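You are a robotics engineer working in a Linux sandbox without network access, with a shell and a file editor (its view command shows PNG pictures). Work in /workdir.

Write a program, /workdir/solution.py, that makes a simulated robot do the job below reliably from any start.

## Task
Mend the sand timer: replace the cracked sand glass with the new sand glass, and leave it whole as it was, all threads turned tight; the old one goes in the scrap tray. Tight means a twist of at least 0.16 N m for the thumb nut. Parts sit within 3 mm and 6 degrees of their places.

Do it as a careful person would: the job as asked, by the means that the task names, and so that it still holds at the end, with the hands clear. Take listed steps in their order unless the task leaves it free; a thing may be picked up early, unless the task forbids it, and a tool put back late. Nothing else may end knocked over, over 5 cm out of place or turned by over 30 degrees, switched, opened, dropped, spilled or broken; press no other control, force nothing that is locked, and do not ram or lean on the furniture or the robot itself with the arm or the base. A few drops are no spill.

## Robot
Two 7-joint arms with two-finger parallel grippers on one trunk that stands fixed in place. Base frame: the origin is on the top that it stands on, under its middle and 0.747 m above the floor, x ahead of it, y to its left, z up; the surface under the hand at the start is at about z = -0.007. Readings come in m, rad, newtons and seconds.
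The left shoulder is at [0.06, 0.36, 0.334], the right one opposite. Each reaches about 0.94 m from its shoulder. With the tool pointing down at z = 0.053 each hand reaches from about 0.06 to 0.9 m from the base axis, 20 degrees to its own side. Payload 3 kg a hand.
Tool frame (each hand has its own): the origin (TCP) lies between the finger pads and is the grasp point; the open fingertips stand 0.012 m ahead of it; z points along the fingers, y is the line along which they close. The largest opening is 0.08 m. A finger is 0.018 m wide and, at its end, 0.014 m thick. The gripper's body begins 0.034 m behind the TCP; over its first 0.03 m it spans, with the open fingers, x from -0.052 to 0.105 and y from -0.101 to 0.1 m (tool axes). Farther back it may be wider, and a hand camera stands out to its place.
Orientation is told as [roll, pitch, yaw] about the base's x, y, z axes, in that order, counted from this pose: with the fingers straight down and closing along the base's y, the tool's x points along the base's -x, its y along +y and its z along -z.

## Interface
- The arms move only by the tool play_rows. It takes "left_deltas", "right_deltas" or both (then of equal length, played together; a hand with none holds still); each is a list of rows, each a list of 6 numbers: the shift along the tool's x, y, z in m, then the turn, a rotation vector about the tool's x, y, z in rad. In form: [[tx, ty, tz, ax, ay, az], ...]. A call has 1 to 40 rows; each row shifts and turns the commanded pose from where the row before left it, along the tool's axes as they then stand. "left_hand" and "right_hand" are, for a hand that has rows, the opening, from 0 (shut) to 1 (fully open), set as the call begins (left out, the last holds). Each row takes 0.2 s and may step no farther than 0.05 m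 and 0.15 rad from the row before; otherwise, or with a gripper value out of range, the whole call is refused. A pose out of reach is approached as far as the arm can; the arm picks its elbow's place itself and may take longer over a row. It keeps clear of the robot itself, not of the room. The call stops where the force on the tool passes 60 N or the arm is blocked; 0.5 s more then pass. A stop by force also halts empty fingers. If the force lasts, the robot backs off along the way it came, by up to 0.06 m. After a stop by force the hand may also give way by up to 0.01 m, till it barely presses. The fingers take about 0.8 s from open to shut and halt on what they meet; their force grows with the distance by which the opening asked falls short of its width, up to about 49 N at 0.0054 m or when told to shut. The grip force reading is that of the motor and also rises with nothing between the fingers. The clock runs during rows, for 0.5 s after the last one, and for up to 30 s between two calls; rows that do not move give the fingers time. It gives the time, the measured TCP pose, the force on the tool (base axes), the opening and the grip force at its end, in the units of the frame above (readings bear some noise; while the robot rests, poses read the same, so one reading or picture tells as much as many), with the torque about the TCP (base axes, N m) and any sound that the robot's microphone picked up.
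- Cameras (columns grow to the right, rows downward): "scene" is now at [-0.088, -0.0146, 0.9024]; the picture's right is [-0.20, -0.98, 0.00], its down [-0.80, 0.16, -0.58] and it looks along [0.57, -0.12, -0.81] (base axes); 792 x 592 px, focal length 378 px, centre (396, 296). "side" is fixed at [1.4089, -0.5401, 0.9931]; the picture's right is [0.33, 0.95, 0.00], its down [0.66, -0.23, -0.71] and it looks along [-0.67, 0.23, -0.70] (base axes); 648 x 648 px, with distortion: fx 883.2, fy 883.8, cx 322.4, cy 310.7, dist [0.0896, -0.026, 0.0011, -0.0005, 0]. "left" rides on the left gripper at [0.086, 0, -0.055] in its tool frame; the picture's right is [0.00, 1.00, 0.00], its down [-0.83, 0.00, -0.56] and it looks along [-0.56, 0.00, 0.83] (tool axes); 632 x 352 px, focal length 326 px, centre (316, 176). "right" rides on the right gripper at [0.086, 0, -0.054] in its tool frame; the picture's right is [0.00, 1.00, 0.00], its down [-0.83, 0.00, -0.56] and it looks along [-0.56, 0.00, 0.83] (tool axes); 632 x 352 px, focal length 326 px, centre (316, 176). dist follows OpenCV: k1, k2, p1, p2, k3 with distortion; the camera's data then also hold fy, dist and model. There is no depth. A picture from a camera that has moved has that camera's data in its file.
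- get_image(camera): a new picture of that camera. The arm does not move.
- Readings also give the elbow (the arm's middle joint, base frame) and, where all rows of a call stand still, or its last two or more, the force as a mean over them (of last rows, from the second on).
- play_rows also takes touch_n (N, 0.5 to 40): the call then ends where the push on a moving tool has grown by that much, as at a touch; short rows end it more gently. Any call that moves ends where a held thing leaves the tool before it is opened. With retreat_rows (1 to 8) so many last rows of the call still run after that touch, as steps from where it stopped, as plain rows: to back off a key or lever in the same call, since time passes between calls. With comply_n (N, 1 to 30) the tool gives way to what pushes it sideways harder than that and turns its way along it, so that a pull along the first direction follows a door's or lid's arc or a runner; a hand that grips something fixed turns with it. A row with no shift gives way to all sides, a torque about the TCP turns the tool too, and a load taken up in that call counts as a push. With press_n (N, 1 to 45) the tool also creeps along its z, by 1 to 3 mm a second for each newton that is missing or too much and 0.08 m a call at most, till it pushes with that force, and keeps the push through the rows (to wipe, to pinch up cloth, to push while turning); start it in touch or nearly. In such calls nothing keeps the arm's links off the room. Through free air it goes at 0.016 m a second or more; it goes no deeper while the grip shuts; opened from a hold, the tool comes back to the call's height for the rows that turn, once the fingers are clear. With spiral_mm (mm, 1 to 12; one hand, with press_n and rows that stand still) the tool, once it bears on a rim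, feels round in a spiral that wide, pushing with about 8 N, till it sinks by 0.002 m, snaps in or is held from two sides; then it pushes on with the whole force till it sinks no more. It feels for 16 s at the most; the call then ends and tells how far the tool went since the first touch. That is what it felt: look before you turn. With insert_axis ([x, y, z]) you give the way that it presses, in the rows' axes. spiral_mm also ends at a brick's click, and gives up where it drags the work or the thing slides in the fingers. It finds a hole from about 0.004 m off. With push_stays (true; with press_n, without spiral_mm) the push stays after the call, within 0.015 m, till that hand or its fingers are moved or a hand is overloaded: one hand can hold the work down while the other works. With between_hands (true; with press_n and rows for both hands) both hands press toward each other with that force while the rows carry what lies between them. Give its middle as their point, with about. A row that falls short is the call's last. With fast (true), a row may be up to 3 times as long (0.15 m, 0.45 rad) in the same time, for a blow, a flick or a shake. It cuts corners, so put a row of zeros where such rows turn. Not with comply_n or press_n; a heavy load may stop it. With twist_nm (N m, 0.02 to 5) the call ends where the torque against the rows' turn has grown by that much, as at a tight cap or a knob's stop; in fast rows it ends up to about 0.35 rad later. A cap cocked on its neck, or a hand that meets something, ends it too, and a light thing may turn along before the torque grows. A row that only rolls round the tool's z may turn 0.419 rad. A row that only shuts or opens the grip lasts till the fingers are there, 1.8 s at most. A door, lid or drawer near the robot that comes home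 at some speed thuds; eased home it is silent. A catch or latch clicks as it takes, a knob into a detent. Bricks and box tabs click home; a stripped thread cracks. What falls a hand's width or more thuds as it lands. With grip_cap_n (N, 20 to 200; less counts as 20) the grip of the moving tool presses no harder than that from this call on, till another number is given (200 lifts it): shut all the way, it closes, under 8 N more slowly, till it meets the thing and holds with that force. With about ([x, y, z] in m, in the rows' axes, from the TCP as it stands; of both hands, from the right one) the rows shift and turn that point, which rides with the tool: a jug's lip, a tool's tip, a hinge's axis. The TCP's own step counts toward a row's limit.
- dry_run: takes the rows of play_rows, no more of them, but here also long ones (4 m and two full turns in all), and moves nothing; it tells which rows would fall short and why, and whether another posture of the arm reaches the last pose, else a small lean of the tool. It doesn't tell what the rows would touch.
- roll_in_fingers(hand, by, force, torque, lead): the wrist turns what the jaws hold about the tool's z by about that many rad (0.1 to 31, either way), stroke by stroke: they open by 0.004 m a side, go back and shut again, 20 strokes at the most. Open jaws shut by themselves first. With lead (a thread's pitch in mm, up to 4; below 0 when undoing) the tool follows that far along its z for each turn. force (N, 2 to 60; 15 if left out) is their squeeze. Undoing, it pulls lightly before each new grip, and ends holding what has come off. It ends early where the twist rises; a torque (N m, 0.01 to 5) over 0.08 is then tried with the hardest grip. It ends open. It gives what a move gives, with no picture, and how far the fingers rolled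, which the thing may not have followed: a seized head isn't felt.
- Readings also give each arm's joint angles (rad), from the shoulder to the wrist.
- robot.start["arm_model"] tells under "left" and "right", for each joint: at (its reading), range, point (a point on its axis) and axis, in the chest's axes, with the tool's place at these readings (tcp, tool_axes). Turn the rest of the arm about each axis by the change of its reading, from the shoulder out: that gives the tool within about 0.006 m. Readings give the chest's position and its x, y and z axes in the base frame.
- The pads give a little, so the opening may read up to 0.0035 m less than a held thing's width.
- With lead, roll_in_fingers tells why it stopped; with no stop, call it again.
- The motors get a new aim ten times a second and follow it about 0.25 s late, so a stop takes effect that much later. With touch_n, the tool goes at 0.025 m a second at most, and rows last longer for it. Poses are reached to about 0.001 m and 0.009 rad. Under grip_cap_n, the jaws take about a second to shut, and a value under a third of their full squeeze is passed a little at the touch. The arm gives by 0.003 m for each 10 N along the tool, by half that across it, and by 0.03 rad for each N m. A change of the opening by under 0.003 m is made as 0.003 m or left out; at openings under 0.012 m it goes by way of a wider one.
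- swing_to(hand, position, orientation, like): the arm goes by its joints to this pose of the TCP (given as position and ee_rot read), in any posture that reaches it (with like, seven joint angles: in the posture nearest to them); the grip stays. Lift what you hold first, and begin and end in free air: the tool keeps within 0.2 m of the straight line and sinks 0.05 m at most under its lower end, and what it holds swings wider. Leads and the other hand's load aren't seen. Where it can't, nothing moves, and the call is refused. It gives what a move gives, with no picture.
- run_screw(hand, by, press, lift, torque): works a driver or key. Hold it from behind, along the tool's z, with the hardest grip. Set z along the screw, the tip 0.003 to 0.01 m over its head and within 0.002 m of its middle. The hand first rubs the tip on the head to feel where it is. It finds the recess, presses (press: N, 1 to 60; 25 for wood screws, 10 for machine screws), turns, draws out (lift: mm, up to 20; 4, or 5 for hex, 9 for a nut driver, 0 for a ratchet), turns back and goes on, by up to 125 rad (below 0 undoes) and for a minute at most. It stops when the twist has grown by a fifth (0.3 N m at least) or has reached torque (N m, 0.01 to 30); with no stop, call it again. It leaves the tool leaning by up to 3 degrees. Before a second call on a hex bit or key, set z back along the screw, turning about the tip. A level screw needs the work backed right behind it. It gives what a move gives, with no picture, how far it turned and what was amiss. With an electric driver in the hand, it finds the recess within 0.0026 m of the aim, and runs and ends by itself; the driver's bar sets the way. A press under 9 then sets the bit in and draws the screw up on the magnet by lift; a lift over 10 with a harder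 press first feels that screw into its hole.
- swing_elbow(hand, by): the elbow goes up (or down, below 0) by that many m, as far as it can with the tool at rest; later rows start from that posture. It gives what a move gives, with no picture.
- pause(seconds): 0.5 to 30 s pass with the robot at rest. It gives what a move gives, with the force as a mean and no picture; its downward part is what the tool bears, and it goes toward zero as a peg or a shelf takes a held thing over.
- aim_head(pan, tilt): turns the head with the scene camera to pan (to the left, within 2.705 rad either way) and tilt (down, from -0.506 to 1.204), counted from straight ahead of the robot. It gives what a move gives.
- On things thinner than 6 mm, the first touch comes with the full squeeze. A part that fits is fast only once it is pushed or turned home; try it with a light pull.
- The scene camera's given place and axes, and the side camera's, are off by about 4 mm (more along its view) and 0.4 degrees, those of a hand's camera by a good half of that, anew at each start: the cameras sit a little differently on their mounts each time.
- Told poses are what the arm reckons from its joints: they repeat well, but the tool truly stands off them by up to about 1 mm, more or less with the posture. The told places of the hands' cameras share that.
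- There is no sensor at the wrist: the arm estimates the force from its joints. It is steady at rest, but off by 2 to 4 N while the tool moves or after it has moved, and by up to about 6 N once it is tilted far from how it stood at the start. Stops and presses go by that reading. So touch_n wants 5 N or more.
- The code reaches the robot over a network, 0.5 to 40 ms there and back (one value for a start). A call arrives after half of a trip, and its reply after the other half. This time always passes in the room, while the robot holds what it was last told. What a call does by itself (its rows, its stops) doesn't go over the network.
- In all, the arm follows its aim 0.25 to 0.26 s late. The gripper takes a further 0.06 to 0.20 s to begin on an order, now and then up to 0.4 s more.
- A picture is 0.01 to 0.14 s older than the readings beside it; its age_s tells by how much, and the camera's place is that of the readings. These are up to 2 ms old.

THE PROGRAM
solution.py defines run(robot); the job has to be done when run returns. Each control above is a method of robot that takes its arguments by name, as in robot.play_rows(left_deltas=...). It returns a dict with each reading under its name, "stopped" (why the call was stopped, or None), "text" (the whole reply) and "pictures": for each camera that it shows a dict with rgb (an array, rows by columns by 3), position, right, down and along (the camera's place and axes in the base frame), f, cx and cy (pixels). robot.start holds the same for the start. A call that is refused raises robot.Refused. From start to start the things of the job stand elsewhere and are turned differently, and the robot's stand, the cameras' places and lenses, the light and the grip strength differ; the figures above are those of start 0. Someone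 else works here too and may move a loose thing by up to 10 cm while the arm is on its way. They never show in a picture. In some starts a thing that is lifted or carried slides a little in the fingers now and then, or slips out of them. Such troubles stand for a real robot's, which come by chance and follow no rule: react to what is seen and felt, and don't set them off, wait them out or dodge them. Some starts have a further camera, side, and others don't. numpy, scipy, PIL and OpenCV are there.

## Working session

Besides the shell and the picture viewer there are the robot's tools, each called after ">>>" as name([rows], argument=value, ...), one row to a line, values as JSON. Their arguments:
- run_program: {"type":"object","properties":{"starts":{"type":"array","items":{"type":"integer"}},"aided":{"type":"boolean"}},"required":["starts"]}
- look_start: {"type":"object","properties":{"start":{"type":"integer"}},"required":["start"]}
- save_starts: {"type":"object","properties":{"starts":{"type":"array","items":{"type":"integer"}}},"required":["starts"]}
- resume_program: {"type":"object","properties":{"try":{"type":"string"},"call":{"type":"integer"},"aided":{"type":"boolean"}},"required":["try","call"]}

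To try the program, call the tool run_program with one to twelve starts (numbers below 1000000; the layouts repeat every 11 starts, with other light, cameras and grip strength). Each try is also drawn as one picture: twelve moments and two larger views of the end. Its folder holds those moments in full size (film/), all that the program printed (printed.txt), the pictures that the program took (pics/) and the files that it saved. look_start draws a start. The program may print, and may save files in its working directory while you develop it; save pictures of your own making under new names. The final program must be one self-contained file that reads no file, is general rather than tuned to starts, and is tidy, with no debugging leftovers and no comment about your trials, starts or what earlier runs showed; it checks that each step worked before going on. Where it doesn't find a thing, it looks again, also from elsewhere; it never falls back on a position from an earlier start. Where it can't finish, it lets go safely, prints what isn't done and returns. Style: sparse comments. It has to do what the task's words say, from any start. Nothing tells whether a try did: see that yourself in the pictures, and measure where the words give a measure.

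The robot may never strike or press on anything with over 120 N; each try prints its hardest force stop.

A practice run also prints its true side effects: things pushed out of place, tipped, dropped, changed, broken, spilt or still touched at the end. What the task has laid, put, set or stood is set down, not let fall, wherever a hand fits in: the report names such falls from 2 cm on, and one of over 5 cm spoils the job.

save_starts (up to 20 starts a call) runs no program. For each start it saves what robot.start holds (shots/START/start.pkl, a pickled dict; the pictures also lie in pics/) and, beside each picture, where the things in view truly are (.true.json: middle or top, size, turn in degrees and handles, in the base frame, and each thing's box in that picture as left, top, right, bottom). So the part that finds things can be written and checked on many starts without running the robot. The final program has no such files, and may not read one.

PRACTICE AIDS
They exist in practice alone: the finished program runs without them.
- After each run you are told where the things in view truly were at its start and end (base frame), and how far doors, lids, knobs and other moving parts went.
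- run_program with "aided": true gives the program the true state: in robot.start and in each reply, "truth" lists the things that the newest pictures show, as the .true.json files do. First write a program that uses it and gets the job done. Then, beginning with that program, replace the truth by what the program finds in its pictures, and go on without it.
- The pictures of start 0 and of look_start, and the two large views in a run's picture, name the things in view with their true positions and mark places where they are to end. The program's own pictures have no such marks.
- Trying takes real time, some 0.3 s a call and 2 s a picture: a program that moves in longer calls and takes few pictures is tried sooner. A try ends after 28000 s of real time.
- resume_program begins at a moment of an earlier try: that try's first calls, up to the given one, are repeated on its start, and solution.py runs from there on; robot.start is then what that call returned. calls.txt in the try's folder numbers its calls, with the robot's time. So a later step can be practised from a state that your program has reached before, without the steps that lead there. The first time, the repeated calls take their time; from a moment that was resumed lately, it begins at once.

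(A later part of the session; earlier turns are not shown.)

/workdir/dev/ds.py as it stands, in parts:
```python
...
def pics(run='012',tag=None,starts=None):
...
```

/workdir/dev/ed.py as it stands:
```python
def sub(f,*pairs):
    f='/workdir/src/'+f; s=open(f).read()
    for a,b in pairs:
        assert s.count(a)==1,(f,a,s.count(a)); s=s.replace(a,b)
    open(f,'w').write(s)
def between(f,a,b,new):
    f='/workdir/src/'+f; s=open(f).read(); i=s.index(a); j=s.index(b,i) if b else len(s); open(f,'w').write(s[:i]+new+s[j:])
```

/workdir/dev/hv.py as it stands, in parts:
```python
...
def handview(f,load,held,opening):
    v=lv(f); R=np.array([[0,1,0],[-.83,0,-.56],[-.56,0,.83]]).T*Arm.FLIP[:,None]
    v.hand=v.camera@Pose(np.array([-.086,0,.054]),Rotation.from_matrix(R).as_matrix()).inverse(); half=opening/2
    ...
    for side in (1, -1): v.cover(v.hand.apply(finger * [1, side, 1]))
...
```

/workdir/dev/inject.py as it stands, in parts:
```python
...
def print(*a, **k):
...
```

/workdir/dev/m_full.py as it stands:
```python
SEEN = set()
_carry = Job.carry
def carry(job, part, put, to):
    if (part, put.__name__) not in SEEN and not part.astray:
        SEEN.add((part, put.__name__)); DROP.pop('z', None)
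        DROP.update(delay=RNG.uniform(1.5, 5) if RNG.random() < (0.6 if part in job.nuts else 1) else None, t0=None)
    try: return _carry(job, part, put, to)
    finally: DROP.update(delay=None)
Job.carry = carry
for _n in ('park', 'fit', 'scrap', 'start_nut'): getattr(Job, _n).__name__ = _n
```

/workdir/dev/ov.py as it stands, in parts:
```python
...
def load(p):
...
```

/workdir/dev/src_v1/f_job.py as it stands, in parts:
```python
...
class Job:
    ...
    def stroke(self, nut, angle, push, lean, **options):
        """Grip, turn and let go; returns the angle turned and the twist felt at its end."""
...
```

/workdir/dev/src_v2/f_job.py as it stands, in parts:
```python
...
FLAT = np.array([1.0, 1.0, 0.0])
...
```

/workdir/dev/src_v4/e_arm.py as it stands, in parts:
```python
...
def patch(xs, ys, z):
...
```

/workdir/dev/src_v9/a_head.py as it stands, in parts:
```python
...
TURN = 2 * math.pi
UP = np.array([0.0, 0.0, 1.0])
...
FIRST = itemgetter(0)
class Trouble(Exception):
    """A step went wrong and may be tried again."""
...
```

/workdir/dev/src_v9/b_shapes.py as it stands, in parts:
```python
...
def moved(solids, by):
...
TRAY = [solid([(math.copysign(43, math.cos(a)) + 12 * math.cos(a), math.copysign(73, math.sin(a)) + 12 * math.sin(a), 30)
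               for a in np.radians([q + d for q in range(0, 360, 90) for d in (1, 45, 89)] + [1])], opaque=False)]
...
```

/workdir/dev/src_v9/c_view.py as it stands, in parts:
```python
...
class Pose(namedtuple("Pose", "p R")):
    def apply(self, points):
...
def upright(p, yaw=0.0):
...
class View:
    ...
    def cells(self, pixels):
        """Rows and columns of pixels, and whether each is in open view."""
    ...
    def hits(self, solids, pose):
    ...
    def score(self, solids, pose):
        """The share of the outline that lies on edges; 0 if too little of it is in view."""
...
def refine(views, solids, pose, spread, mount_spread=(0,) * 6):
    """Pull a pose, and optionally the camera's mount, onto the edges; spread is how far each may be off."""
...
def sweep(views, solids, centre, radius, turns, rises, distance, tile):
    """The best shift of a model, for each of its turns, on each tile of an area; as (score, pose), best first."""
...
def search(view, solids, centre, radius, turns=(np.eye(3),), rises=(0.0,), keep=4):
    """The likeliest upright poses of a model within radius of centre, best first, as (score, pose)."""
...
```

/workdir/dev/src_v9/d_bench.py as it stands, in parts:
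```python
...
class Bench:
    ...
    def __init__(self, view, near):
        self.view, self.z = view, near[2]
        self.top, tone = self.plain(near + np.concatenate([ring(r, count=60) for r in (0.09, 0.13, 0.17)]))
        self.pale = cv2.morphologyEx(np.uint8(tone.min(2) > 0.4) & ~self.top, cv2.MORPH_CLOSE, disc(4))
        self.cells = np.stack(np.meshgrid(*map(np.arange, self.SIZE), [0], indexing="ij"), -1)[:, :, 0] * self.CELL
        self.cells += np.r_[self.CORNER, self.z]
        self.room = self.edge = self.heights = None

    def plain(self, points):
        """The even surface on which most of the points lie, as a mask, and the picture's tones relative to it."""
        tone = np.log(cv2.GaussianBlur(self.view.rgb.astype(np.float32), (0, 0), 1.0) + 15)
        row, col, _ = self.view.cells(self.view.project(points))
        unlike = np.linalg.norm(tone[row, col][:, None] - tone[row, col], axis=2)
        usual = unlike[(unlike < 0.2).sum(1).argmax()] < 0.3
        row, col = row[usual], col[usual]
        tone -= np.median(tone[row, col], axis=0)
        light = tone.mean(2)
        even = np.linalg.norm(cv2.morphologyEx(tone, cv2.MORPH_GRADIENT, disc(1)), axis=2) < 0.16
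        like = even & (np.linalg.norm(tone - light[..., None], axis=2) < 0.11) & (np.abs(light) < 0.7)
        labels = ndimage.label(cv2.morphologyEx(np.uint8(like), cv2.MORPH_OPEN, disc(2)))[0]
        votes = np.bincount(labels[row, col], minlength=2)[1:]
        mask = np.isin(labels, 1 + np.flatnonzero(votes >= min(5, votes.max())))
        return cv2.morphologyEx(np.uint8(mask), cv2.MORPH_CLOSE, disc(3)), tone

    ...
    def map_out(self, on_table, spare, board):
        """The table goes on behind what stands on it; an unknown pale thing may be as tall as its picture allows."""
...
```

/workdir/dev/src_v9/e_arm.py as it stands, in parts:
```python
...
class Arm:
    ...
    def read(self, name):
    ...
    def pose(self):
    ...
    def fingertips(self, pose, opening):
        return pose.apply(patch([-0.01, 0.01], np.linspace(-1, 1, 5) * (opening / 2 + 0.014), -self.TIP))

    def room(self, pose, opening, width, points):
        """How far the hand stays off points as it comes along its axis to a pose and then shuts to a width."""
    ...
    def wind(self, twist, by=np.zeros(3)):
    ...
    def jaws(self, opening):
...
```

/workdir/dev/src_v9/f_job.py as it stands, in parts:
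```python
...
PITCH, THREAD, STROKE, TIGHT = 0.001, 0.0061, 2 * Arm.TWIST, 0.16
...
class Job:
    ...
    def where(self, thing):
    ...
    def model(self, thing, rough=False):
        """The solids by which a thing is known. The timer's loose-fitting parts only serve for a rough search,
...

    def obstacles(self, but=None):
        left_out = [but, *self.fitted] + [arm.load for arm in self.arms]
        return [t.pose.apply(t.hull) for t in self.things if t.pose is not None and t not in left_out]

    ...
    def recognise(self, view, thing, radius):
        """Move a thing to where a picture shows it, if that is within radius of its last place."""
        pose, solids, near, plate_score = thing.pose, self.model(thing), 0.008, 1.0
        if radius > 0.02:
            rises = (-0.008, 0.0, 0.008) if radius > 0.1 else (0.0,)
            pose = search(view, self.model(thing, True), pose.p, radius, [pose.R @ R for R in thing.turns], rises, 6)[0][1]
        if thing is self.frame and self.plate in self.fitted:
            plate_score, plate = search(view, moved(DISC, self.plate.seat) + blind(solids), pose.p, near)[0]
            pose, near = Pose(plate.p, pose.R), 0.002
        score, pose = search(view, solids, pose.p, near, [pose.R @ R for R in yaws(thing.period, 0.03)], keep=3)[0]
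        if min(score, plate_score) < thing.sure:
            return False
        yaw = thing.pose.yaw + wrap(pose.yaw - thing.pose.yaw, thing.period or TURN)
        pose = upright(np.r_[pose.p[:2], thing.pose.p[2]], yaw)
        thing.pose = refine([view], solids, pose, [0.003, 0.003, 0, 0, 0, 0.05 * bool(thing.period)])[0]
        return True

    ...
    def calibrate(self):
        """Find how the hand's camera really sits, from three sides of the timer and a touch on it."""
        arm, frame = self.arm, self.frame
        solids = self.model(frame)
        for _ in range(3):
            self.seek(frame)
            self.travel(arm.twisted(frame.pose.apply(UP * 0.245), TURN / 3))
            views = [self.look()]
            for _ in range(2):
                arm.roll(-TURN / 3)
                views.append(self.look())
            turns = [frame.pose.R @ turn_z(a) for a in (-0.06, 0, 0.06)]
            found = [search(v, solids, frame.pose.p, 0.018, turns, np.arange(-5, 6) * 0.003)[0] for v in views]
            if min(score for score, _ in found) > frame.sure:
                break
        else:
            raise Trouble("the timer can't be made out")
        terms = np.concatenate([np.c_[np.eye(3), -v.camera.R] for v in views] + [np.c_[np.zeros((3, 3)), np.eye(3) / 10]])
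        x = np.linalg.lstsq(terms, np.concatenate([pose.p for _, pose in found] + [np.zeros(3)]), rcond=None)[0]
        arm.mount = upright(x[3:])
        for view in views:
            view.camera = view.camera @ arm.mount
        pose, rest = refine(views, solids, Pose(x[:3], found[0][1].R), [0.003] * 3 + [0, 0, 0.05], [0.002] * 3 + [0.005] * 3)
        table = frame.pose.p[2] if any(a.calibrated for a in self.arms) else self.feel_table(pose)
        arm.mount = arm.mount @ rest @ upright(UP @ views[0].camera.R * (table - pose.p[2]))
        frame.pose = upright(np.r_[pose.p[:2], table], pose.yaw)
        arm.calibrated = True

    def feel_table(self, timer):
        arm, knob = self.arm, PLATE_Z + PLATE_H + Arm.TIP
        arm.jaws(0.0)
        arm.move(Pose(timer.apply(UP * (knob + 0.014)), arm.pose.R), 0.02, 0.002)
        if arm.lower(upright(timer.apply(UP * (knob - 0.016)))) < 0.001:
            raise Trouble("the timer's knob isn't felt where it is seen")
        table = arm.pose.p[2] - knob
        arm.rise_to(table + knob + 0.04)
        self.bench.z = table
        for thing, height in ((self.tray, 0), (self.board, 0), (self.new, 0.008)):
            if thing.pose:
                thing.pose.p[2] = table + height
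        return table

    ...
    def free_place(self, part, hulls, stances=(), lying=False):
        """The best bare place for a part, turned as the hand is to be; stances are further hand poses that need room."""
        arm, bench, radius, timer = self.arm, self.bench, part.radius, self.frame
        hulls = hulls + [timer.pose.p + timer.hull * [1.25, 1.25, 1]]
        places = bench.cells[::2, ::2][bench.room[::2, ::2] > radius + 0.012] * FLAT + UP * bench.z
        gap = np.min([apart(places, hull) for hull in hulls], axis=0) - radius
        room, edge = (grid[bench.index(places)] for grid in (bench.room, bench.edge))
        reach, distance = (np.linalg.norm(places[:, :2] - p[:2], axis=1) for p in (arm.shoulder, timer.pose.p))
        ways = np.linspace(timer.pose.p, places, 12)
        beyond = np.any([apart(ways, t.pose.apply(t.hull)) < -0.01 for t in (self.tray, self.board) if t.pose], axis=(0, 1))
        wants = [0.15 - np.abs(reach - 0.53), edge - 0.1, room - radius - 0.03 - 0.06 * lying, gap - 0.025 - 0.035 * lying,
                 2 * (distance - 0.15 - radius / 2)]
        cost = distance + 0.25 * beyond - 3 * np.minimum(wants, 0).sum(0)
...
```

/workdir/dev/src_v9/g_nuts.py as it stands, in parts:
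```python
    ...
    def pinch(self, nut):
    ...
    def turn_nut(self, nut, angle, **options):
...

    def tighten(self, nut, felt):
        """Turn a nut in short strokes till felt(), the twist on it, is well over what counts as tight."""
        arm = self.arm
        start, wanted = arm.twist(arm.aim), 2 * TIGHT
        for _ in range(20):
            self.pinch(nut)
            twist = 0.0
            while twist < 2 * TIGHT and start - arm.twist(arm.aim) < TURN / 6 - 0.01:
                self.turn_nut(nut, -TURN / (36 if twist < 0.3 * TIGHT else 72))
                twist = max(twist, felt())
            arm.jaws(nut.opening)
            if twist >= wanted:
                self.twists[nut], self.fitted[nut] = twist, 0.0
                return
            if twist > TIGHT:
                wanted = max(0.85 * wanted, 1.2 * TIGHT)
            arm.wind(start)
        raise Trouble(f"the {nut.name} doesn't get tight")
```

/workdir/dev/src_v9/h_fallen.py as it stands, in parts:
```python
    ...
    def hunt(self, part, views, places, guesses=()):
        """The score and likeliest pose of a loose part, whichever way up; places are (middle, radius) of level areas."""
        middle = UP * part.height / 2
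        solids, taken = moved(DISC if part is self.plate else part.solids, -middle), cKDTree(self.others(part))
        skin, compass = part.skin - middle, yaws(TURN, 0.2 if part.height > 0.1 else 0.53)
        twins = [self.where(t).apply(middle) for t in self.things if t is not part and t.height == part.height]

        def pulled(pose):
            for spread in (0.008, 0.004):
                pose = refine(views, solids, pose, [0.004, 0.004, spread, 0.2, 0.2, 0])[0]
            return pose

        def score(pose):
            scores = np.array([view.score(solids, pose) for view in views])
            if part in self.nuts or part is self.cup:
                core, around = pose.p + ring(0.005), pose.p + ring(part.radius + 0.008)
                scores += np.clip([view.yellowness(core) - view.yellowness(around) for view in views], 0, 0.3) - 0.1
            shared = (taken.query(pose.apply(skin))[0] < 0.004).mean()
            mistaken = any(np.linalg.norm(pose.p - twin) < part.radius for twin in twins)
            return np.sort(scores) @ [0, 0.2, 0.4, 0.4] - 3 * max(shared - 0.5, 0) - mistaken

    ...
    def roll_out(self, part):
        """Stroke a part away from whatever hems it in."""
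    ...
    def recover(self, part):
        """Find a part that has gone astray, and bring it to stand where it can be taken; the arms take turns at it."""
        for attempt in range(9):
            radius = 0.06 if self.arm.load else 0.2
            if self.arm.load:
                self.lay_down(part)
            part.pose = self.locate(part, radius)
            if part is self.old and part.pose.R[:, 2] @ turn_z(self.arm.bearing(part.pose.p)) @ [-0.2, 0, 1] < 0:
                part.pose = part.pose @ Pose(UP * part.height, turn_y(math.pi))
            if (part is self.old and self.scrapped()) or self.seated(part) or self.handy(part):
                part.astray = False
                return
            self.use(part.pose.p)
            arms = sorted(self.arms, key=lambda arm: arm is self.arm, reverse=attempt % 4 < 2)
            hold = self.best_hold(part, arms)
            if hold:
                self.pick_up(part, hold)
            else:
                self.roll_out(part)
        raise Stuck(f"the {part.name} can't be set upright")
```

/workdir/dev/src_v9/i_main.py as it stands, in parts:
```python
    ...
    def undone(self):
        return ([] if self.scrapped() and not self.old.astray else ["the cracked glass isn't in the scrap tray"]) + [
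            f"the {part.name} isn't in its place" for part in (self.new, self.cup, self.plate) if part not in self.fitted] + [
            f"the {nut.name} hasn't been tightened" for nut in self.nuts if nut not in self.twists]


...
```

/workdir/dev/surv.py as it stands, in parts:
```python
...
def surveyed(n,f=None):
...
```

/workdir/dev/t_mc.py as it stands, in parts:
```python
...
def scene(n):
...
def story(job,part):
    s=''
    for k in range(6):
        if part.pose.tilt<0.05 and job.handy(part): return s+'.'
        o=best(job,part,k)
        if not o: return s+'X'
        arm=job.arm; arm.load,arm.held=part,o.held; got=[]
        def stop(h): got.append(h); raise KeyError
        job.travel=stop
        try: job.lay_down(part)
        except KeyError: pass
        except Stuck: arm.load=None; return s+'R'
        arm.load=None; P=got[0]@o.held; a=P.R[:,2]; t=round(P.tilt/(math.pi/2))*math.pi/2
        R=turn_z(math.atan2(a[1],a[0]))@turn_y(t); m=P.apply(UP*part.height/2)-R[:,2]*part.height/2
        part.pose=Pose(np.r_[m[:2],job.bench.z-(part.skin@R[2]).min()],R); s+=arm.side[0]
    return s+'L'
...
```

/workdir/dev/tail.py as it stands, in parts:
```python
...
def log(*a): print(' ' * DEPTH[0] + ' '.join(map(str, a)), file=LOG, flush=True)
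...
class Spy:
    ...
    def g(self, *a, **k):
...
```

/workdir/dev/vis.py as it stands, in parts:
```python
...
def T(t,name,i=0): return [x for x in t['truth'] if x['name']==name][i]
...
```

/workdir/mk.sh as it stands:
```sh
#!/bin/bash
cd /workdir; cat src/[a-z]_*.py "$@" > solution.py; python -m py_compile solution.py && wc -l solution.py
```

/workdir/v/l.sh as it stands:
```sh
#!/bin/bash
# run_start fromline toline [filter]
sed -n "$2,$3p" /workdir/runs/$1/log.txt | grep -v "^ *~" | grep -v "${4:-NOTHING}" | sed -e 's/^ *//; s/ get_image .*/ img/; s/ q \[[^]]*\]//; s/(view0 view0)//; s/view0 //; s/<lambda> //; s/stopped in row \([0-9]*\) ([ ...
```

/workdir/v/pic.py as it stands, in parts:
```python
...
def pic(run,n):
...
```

```bash
cd /workdir && export OMP_NUM_THREADS=1 OPENBLAS_NUM_THREADS=1 && grep -h "recognise.*tray" runs/0[45]*/log.txt | sed 's/.*-> //; s/ \[.*//' | sort | uniq -c | tr '\n' ';'; grep -n "recognise.*tray" runs/052_start62/log.txt; cat > dev/t_shift.py <<'EOF'
exec(open('/workdir/dev/surv.py').read())
import re
def one(r):
    n=int(r.split('_start')[1]); f=sorted(glob.glob(r+'/pics/00[1-9]_scene.png'))[-1]
    job=surveyed(n,f); T={}
    for p in json.load(open(r+'/pics.json'))[:6]:
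        for t in p['truth'] or []: T.setdefault(t['name'],t.get('centre') or t.get('top'))
    e=lambda t,k: (1000*(t.pose.p-T[k])[:2]).round() if k in T and t.pose else None
    return n,e(job.frame,'timer frame'),round(1000*(job.frame.pose.p[2]-T['timer frame'][2]+0.0853)),e(job.tray,'scrap tray'),e(job.new,'new sand glass'),e(job.board,'spares board')
if __name__=='__main__':
    from multiprocessing import Pool
    with Pool(2) as P:
        for l in P.imap(one,sorted(glob.glob('/workdir/runs/052_*'))): print(*l,flush=True)
EOF
python dev/t_shift.py
```

```text
      2 True s0.56;      1 True s0.70;      1 True s0.71;      1 True s0.79;      2 True s0.82;      1 True s0.83;      1 True s0.84;      3 True s0.85;      5 True s0.86;      4 True s0.87;      4 True s0.88;      5 True s0.89;      4 True s0.90;     11 True s0.91;      8 True s0.92;      3 True s0.93;1826:  = recognise view864 scrap tray 0.1 -> True s0.82 [525.7,-247.7,-5.0]y-166.8
1832:  = recognise view867 scrap tray 0.1 -> True s0.91 [489.9,-222.6,-5.0]y103.5
1836:  = recognise view869 scrap tray 0.1 -> True s0.89 [489.5,-222.1,-5.0]y103.6
55 [-6. -3.] 4 [-13.  -5.] [ 2. -2.] None
56 [ 4. -6.] 4 [ 0. -8.] [10. -7.] [ 0. -7.]
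57 [ 6. -5.] 4 [ 9. -5.] [11. -4.] [ 0. -9.]
58 [ 9. -1.] 3 [18. -3.] [16.  0.] [12. -4.]
59 [-7.  8.] 3 [-9. 11.] [-0.  9.] [-12.   4.]
60 [-6. -7.] 8 [ -4. -10.] [-1. -7.] [-11.  -8.]
61 [ 2. -3.] 9 [ 5. -4.] [10. -4.] None
62 [-7. -4.] 1 [-6. -2.] [ 1. -2.] [-11.  -9.]
63 [0. 5.] 9 [2. 6.] [6. 4.] [-2.  2.]
64 [-1.  6.] 8 [4. 5.] [4. 6.] None
65 [ 3. -4.] 5 [ 7. -4.] [13. -1.] [ -2. -10.]
66 [-15.   1.] 6 [-21.   1.] [-5. -3.] None
```

```bash
cd /workdir/v && python pic.py 052_start62 2 864 867; grep -B3 "view864 scrap" ../runs/052_start62/log.txt | cut -c1-140; grep -l "recognise.*tray.*s0.56" ../runs/0[45]*/log.txt; grep -h -A8 "recognise.*tray.*s0.56" ../runs/0[45]*/log.txt | grep recogn
```

```text
  . 863 t1382 l 2 [0.0,0.0,0.8] 0.00 > p [459.8,-193.3,175.8] [0.0,0.2,-53.3] F [0.1,-0.7,0.0] Tz0.06 H [-1.4,0.6,1.4] q [0.98,0.58,-0.04] o
  ~ [-0.0,-0.4,0.8]
  . 864 get_image left timer[501,131,81]y50 new s[411,318,61]y-158 cork [502,-121,1]y77 top p[400,-81,8]y76 thumb[521,560,5]y38 thumb[501,50
  = recognise view864 scrap tray 0.1 -> True s0.82 [525.7,-247.7,-5.0]y-166.8
../runs/044_start28/log.txt
 = recognise view587 scrap tray -> True s0.56 [477.2,-266.7,-8.4]y67.5
 = recognise view589 scrap tray -> True s0.56 [481.2,-268.8,-8.4]y67.5
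```

View /tmp/m.png

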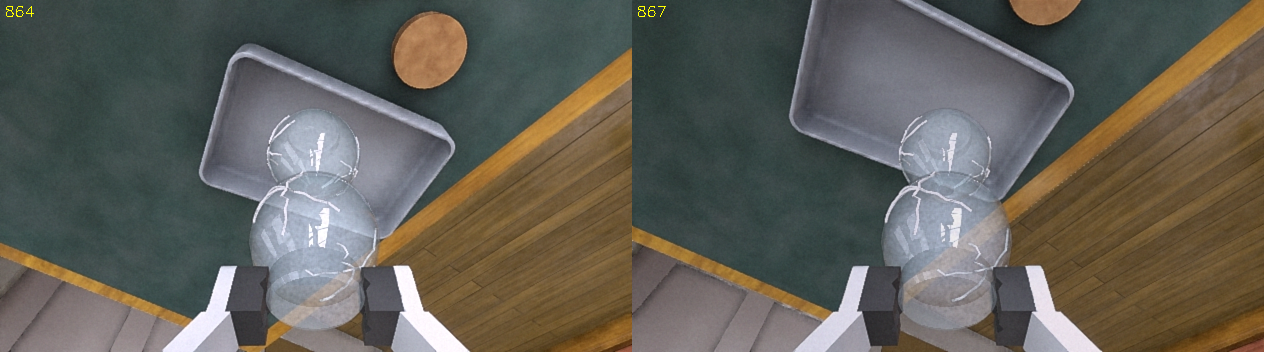

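```bash
cd /workdir && export OMP_NUM_THREADS=1 OPENBLAS_NUM_THREADS=1 && cat dev/t_tray.py; cat > /tmp/t.py <<'EOF'
exec(open('/workdir/dev/hv.py').read())
job=scene(7); M=json.load(open('/workdir/runs/052_start62/mounts.json'))['left']
v=handview(pic('052_start62',864)[0],job.old,upright(-UP*.118),0.029); v.camera=v.camera@Pose(*map(np.array,M))
p=upright([.4838,-.225,-.005],math.radians(-77.3))
F,step=sweep([v],TRAY,p.p,0.1,[p.R@R for R in job.tray.turns],(0.,),np.linalg.norm(v.camera.p-p.p-UP*.03),0.18)
for s,q in F[:12]: r=refine([v],TRAY,q,[2*step,2*step,.003,0,0,.15])[0]; print('%.2f'%s,q.p.round(3),round(math.degrees(q.yaw)),'%.2f %d'%(v.score(TRAY,r),len(v.hits(TRAY,r))),r.p.round(4))
EOF
python /tmp/t.py
```

```text
exec(open('/workdir/dev/t_mc.py').read().split("def parkall")[0])
from pic import pic
import re
def handview(f,load,held,opening):
    v=lv(f); R=np.array([[0,1,0],[-.83,0,-.56],[-.56,0,.83]]).T*Arm.FLIP[:,None]
    v.hand=v.camera@Pose(np.array([-.086,0,.054]),Rotation.from_matrix(R).as_matrix()).inverse(); half=opening/2
    finger = np.r_[patch([-0.011, 0.011], [half - 0.001, half + 0.016], -0.014), patch([-0.011, 0.011], [half - 0.001, half + 0.017], 0.002), patch([-0.014, 0.014], [half + 0.002, half + 0.036], 0.034)]
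    for side in (1, -1): v.cover(v.hand.apply(finger * [1, side, 1]))
    for s in load.solids: v.cover((v.hand @ held).apply(s.at + np.concatenate([ring(r + 0.002, z) for r, z in s.profile])))
    return v
rng=np.random.default_rng(0)
for s in range(22,33):
    job=Job(Fake(s%11)); n=int(re.findall(r'recognise view(\d+) scrap',open(f'/workdir/runs/044_start{s}/log.txt').read())[-1]); f,p=pic(f'044_start{s}',n)
    v=handview(f,job.old,upright([0,0,-.118]),.03); tr=[x for x in p['truth'] if x['name']=='scrap tray'][0]; c=np.array(tr.get('top') or tr['centre']); t=job.tray
    z=float(re.findall(r'scrap tray -> True \S+ \[\S+,(\S+)\]',open(f'/workdir/runs/044_start{s}/log.txt').read())[-1])/1000; out=[]
    for d in (0,0.02,0.02,0.05):
        t.pose=upright(np.r_[c[:2]+d*unit(rng.normal(size=2)),z],math.radians(tr['yaw']+rng.normal()*(1+300*d))); ok=job.recognise(v,t,0.1); out.append('%s %.1f s%.2f'%(ok,1000*np.linalg.norm((t.pose.p-c)[:2]),v.score(TRAY,t.pose)))
    print(s,out)
0.79 [ 0.489 -0.225 -0.005] -77 0.81 216 [ 0.49   -0.2255 -0.0054]
0.57 [ 0.526 -0.248 -0.005] -167 0.82 97 [ 0.5258 -0.2477 -0.0051]
0.51 [ 0.524 -0.244 -0.005] -167 0.72 102 [ 0.5247 -0.2441 -0.0049]
0.51 [ 0.488 -0.218 -0.005] -72 0.48 222 [ 0.4882 -0.2191 -0.006 ]
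0.48 [ 0.526 -0.244 -0.005] -162 0.51 104 [ 0.5256 -0.2447 -0.0052]
0.47 [ 0.431 -0.126 -0.005] -77 0.48 169 [ 0.4302 -0.1266 -0.0052]
0.47 [ 0.465 -0.254 -0.005] -167 0.52 193 [ 0.4657 -0.2529 -0.0048]
0.45 [ 0.526 -0.244 -0.005] -162 0.58 103 [ 0.5242 -0.2437 -0.0052]
0.44 [ 0.488 -0.223 -0.005] -83 0.39 216 [ 0.4874 -0.2226 -0.005 ]
0.43 [ 0.453 -0.2   -0.005] -167 0.49 173 [ 0.4533 -0.2007 -0.0053]
0.42 [ 0.464 -0.254 -0.005] -167 0.52 193 [ 0.4657 -0.2529 -0.0049]
0.42 [ 0.52  -0.246 -0.005] 7 0.47 105 [ 0.5211 -0.246  -0.0046]
```

```bash
cd /workdir && export OMP_NUM_THREADS=1 OPENBLAS_NUM_THREADS=1 && cat > /tmp/e8.py <<'EOF'
exec(open('/workdir/dev/ed.py').read())
sub('f_job.py',
("""    def obstacles(self, but=None):""", """    def mistaken(self, thing, pose):
        \"\"\"Whether another thing that looks the same is known to be at a pose.\"\"\"
        middle = UP * thing.height / 2
        return any(np.linalg.norm(pose.apply(middle) - self.where(twin).apply(middle)) < thing.radius
                   for twin in self.things if twin is not thing and twin.height == thing.height)

    def obstacles(self, but=None):"""),
("""            rises = (-0.008, 0.0, 0.008) if radius > 0.1 else (0.0,)
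            pose = search(view, self.model(thing, True), pose.p, radius, [pose.R @ R for R in thing.turns], rises, 6)[0][1]
""", """            rough, rises = self.model(thing, True), (-0.008, 0.0, 0.008) if radius > 0.1 else (0.0,)
            found = search(view, rough, pose.p, radius, [pose.R @ R for R in thing.turns], rises, 6)
            pose = max(((score + 0.1 * math.log(len(view.hits(rough, pose)) + 1) - self.mistaken(thing, pose), pose)
                        for score, pose in found), key=FIRST)[1]
"""),
("        if min(score, plate_score) < thing.sure:", "        if min(score, plate_score) < thing.sure or self.mistaken(thing, pose):"),
("""        table = frame.pose.p[2] if any(a.calibrated for a in self.arms) else self.feel_table(pose)
""", """        first = not any(a.calibrated for a in self.arms)
        table = self.feel_table(pose) if first else frame.pose.p[2]
"""),
("""        arm.calibrated = True
""", """        arm.calibrated = True
        if first:
            self.realign(frame.pose.p - self.bench.landmark)

    def realign(self, shift):
        \"\"\"The head camera is about as far off for everything as it was for the timer, unless that has been moved.\"\"\"
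        bench = self.bench
        shift = shift if np.linalg.norm(shift) < 0.03 else shift * UP
        bench.realign(shift)
        for thing, height in ((self.tray, 0), (self.board, 0), (self.new, 0.008)):
            if thing.pose:
                thing.pose = upright(np.r_[(thing.pose.p + shift)[:2], bench.z + height], thing.pose.yaw)
        bench.map_out([self.frame, self.tray], self.new, self.board)
"""),
("""        self.bench.z = table
        for thing, height in ((self.tray, 0), (self.board, 0), (self.new, 0.008)):
            if thing.pose:
                thing.pose.p[2] = table + height
        return table""", """        return table"""),
("bench.cells[::2, ::2][bench.room[::2, ::2] > radius + 0.012] * FLAT + UP * bench.z", "bench.cells[::2, ::2][bench.room[::2, ::2] > radius + 0.012]"))
sub('d_bench.py',
("self.view, self.z = view, near[2]", "self.view, self.landmark, self.z = view, near, near[2]"),
("""    def plain(self, points):""", """    def realign(self, shift):
        self.view.camera = upright(shift) @ self.view.camera
        self.z += shift[2]
        self.cells[..., 2] = self.z

    def plain(self, points):"""))
sub('h_fallen.py',
("""        twins = [self.where(t).apply(middle) for t in self.things if t is not part and t.height == part.height]
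""", ""),
("""            mistaken = any(np.linalg.norm(pose.p - twin) < part.radius for twin in twins)
""", ""),
("- 3 * max(shared - 0.5, 0) - mistaken", "- 3 * max(shared - 0.5, 0) - self.mistaken(part, pose @ upright(-middle))"))
sub('e_arm.py',
("""        return pose.apply(patch([-0.01, 0.01], np.linspace(-1, 1, 5) * (opening / 2 + 0.014), -self.TIP))""",
"""        return pose.apply(np.r_[patch([-0.01, 0.01], np.linspace(-1, 1, 5) * (opening / 2 + 0.014), -self.TIP),
                                patch([0], np.array([-1, 1]) * (opening / 2 + 0.025), 0.008)])"""))
EOF
python /tmp/e8.py && ./mk.sh && python /tmp/p.py && python dev/t_tray.py; for s in 57 65 66; do echo; grep -n "> tighten" runs/052_start$s/log.txt; done
```

```text
1864 solution.py
0 ['0.2s d0.22 m28', '0.2s d0.30 m28', '0.2s d0.35 m28', '0.0s d0.20 m28', '0.1s d0.26 m28']
1 ['0.2s d0.29 m28', '0.2s d0.44 m28', '0.3s d0.48 m28', '0.0s d0.20 m18', '0.1s d0.36 m28']
2 ['0.1s d0.28 m28', '0.2s d0.31 m28', '0.3s d0.30 m28', '0.0s d0.19 m28', '0.0s d0.21 m28']
3 ['0.1s d0.16 m28', '0.1s d0.22 m28', '0.2s d0.17 m28', '0.0s d0.18 m28', '0.0s d0.16 m28']
4 ['0.1s d0.27 m28', '0.1s d0.33 m28', '0.1s d0.30 m28', '0.0s d0.18 m28', '0.0s d0.22 m28']
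5 ['0.2s d0.35 m28', '0.2s d0.36 m28', '0.4s d0.40 m28', '0.0s d0.23 m28', '0.1s d0.27 m28']
6 ['0.2s d0.28 m28', '0.2s d0.34 m28', '0.3s d0.40 m28', '0.0s d0.18 m28', '0.1s d0.22 m18']
7 ['0.1s d0.28 m28', '0.2s d0.25 m28', '0.1s d0.26 m3', '0.0s d0.18 m28', '0.0s d0.19 m18']
8 ['0.6s d0.33 m28', '0.7s d0.23 m28', '0.8s d0.37 m28', '0.1s d0.43 m28', '0.1s d0.27 m28']
9 ['0.3s d0.23 m28', '0.3s d0.33 m28', '0.3s d0.21 m18', '0.0s d0.32 m28', '0.1s d0.24 m28']
10 ['0.3s d0.32 m28', '0.3s d0.36 m28', '0.3s d0.38 m28', '0.0s d0.36 m28', '0.1s d0.14 m28']
22 ['True 4.1 s0.74', 'True 4.1 s0.74', 'True 4.1 s0.74', 'True 4.1 s0.74']
23 ['True 2.8 s0.82', 'True 3.5 s0.60', 'True 2.8 s0.82', 'True 2.8 s0.82']
24 ['True 1.6 s0.86', 'True 1.6 s0.86', 'True 1.6 s0.86', 'True 1.6 s0.86']
25 ['True 1.8 s0.93', 'True 1.8 s0.93', 'True 1.8 s0.93', 'True 1.8 s0.93']
26 ['True 2.0 s0.92', 'True 2.0 s0.92', 'True 2.0 s0.92', 'True 2.0 s0.92']
27 ['True 3.8 s0.67', 'True 4.6 s0.64', 'True 3.8 s0.67', 'True 2.1 s0.76']
28 ['True 3.9 s0.83', 'True 3.9 s0.83', 'True 3.9 s0.83', 'True 3.9 s0.83']
29 ['True 2.9 s0.90', 'True 2.9 s0.90', 'True 2.9 s0.90', 'True 2.9 s0.90']
30 ['True 3.9 s0.88', 'True 3.9 s0.88', 'True 3.9 s0.88', 'True 3.9 s0.88']
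31 ['True 1.4 s0.61', 'True 1.4 s0.61', 'True 1.4 s0.61', 'True 1.4 s0.61']
32 ['True 2.1 s0.62', 'True 2.1 s0.62', 'True 2.1 s0.62', 'True 2.1 s0.62']

2442: > tighten third thumb nut <lambda>
2564: > tighten second thumb nut <lambda>
2824: > tighten first thumb nut <lambda>

2554: > tighten third thumb nut <lambda>
2644: > tighten second thumb nut <lambda>
2734: > tighten first thumb nut <lambda>

2329: > tighten third thumb nut <lambda>
2439: > tighten second thumb nut <lambda>
2565: > tighten first thumb nut <lambda>
```

```bash
cd /workdir && W=140 v/l.sh 052_start57 2564 2760 | sed -E 's/ \[[-0-9.,]*\] \[[-0-9.]*,[-0-9.]*,([-0-9.]*)\]/ y\1/' | head -95 | cut -c1-80 | paste - - | column -t -s$'\t'; echo;  W=140 v/l.sh 052_start65 2734 2780 | sed -E 's/ \[[-0-9.,]*\] \[[-0-9.]*,[-0-9.]*,([-0-9.]*)\]/ y\1/' | head -24| cut -c1-80 | paste - - | column -t -s$'\t'
```

```text
bash: column: command not found
bash: column: command not found
```

```bash
cd /workdir && cat > v/tight.py <<'EOF'
import sys,re,numpy as np
for run in sys.argv[1:]:
    L=open(f'/workdir/runs/{run}/log.txt').read().split('\n'); on=False; 
    for l in L:
        if '> tighten' in l: on=True; H0=None; print('\n'+run,l.strip()[10:16],end=' '); ind=len(l)-len(l.lstrip()); continue
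        if on and len(l)-len(l.lstrip())<=ind: on=False
        m=re.search(r'\] (-?[\d.]+) (_hand=\S+ )?> .* Tz(\S+) H \[(\S+)\] .* o([\d.]+) g(\d+)',l) if on else None
        if m:
            H=np.array(eval(m[4])); H0=H if H0 is None else H0
            if m[2]=='_hand=0 ': print('|o%s g%s'%(m[5],m[6]),end=' ')
            elif not m[2] and float(m[1])>0: print('%.1f'%np.linalg.norm((H-H0)[:2]),end=' ')
EOF
python v/tight.py 052_start57 052_start65 052_start66 052_start59
```

```text
052_start57 third  |o23.1 g35 0.1 0.3 0.1 0.1 0.0 1.8 |o23.1 g35 2.1 2.0 1.4 1.9 2.9 3.9 4.0 3.6 3.5 3.2 2.6 |o22.7 g35 4.2 4.3 
052_start57 second |o23.1 g35 0.1 0.2 0.1 0.2 0.3 1.7 |o23.3 g35 1.3 1.2 1.0 2.7 3.0 3.5 3.2 2.9 3.1 2.0 1.1 |o22.9 g36 2.7 2.4 1.6 0.9 2.2 3.0 3.1 3.2 2.9 1.6 1.4 |o22.9 g36 1.8 2.2 1.6 1.1 1.5 2.8 2.7 2.9 2.5 1.4 0.3 |o22.9 g35 1.9 2.2 2.0 1.0 0.8 2.1 2.2 2.2 2.1 0.8 0.5 |o22.9 g35 1.2 1.8 1.9 1.2 0.8 1.9 1.9 2.2 1.4 0.6 0.7 |o22.9 g35 2.1 1.5 1.1 0.9 0.9 2.7 3.1 2.7 2.4 1.4 1.1 
052_start57 first  |o22.4 g35 0.4 0.3 0.3 0.4 2.7 3.2 4.1 |o23.3 g34 1.7 1.2 2.8 3.6 3.7 3.8 3.4 2.2 1.9 2.9 3.8 
052_start65 third  |o22.9 g62 0.1 0.1 0.1 1.3 3.2 3.4 4.9 
052_start65 second |o22.7 g62 0.0 0.1 0.1 0.0 2.3 3.3 4.5 
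052_start65 first  |o22.9 g62 0.1 0.1 0.1 0.0 0.3 3.1 |o22.5 g62 8.3 
052_start66 third  |o23.0 g45 0.4 0.1 0.2 0.1 0.3 0.1 |o23.0 g44 2.0 2.4 2.5 2.2 2.5 2.7 4.4 
052_start66 second |o22.7 g44 0.1 0.1 0.1 0.1 0.2 3.0 |o23.2 g44 2.0 1.9 1.8 2.8 3.4 3.7 3.4 3.6 2.5 1.7 1.5 
052_start66 first  |o22.6 g44 0.4 0.3 0.6 0.4 0.4 2.7 |o23.2 g43 2.7 3.0 3.0 3.2 4.0 4.7 
052_start59 third  |o22.8 g63 0.0 0.1 0.8 0.7 0.4 0.7 1.2 2.5 3.7 |o22.4 g63 4.9 
052_start59 second |o22.8 g63 0.1 0.1 0.1 0.5 2.7 3.4 3.8 |o22.4 g63 6.0 
052_start59 first  |o22.4 g63 0.1 0.2 0.2 0.2 2.0 2.8 3.8 |o22.8 g63 3.8 5.2 
```

```bash
cd /workdir && export OMP_NUM_THREADS=1 OPENBLAS_NUM_THREADS=1 && cat > /tmp/e9.py <<'EOF'
exec(open('/workdir/dev/ed.py').read())
between('g_nuts.py', "    def tighten(self, nut, felt):", None, '''    def tighten(self, nut, felt):
        """Turn a nut in short strokes till felt(), the twist on it, is twice what counts as tight.
        Less will do where the fingers slip on it stroke after stroke."""
        arm = self.arm
        start, most, slips = arm.twist(arm.aim), 0.0, 0
        for _ in range(28):
            self.pinch(nut)
            twist = 0.0
            while twist < 2 * TIGHT and start - arm.twist(arm.aim) < TURN / 6 - 0.01:
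                self.turn_nut(nut, -TURN / (36 if max(twist, most) < 0.3 * TIGHT else 72))
                twist = max(twist, felt())
            arm.jaws(nut.opening)
            most, slips = (max(most, twist), slips + 1) if twist > 0.6 * TIGHT else (0.0, 0)
            if most >= max(2.25 - 0.25 * slips, 1.1) * TIGHT or slips == 9:
                self.twists[nut], self.fitted[nut] = most, 0.0
                return
            arm.wind(start)
        raise Trouble(f"the {nut.name} doesn't get tight")
''')
sub('i_main.py', ("""f"the {nut.name} hasn't been tightened" for nut in self.nuts if nut not in self.twists]""",
"""f"the {nut.name} isn't felt to be tight" for nut in self.nuts if self.twists.get(nut, 0) < TIGHT]"""))
EOF
python /tmp/e9.py && ./mk.sh; python v/tight.py 044_start2{2,3,4,5,6,7,8,9} 044_start3{0,1,2} 048_start{36,37,39,42,43} | grep "g3[0-9]" | cut -c1-230
```

```text
1864 solution.py
044_start26 first  |o22.9 g39 0.0 0.1 0.0 1.6 2.6 3.7 4.8 
044_start26 second |o22.2 g39 0.3 0.1 0.2 2.7 3.1 3.9 5.8 
044_start26 third  |o22.9 g39 0.1 0.1 0.1 0.2 2.6 2.9 4.3 
044_start28 first  |o22.7 g38 0.2 0.1 0.2 0.3 0.9 2.2 2.7 |o23.1 g38 2.2 1.8 1.8 3.0 4.0 4.9 
044_start28 second |o22.5 g38 0.3 0.2 0.2 1.5 2.2 2.8 3.8 4.3 
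044_start28 third  |o22.5 g39 0.1 0.0 0.4 0.5 0.5 1.7 |o22.5 g38 2.9 3.5 4.3 
044_start29 first  |o22.7 g34 0.1 0.1 0.1 0.1 2.2 2.3 2.4 |o23.0 g34 3.0 2.6 2.2 3.9 4.7 
044_start29 second |o23.0 g34 0.0 0.1 0.1 0.0 2.6 4.3 
044_start29 third  |o22.4 g34 0.0 0.0 0.1 0.1 0.0 3.7 |o23.0 g34 3.3 3.4 3.4 3.5 4.1 
048_start39 third  |o23.1 g37 0.2 0.1 0.2 0.2 1.0 2.3 2.3 |o22.7 g37 4.1 
048_start39 second |o22.9 g37 0.3 0.1 0.1 0.3 0.1 3.5 |o23.1 g37 3.9 4.1 4.5 
048_start39 first  |o23.1 g37 0.1 0.2 0.1 0.1 1.8 2.6 2.5 |o22.8 g38 3.4 3.4 4.0 4.6 
```

```bash
cd /workdir && export OMP_NUM_THREADS=1 OPENBLAS_NUM_THREADS=1 && grep -h "^mounts" runs/046_*/log.txt runs/052_*/log.txt | sed 's/.*real //; s/\..*//' | tr '\n' ' '; python - <<'EOF'
s=open('/workdir/dev/t_mc.py').read()
s=s.replace("""        if not o: return s+'X'
""","""        if not o:
            got=[]; st=job.stroking
            def spy(p,away,op): st(p,away,op); got.append(away); raise KeyError
            job.stroking=spy
            try: job.roll_out(part)
            except KeyError: part.pose=Pose(part.pose.p+got[0]*part.radius*1.2,part.pose.R); s+='~'; continue
            except Stuck: return s+'X'
            finally: del job.stroking
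""").replace("range(6):","range(9):")
open('/workdir/dev/t_mc.py','w').write(s)
EOF
(nohup python dev/t_mc.py > /tmp/mc.txt 2>&1 &) ; ./mk.sh dev/tail.py dev/inject.py dev/m_full.py; rm -rf dev/src_v9; cp -r src dev/src_v9; df -h /workdir | tail -1
```

```text
4626 1898 5007 2754 3197 3457 1510 4079 4589 2555 2450 2963 2750 3285 2650 3114 2886 2722 3175 2797 2830 2975 2845 2024 solution.py
/dev/vda        252G  7.9G   74G  10% /
```

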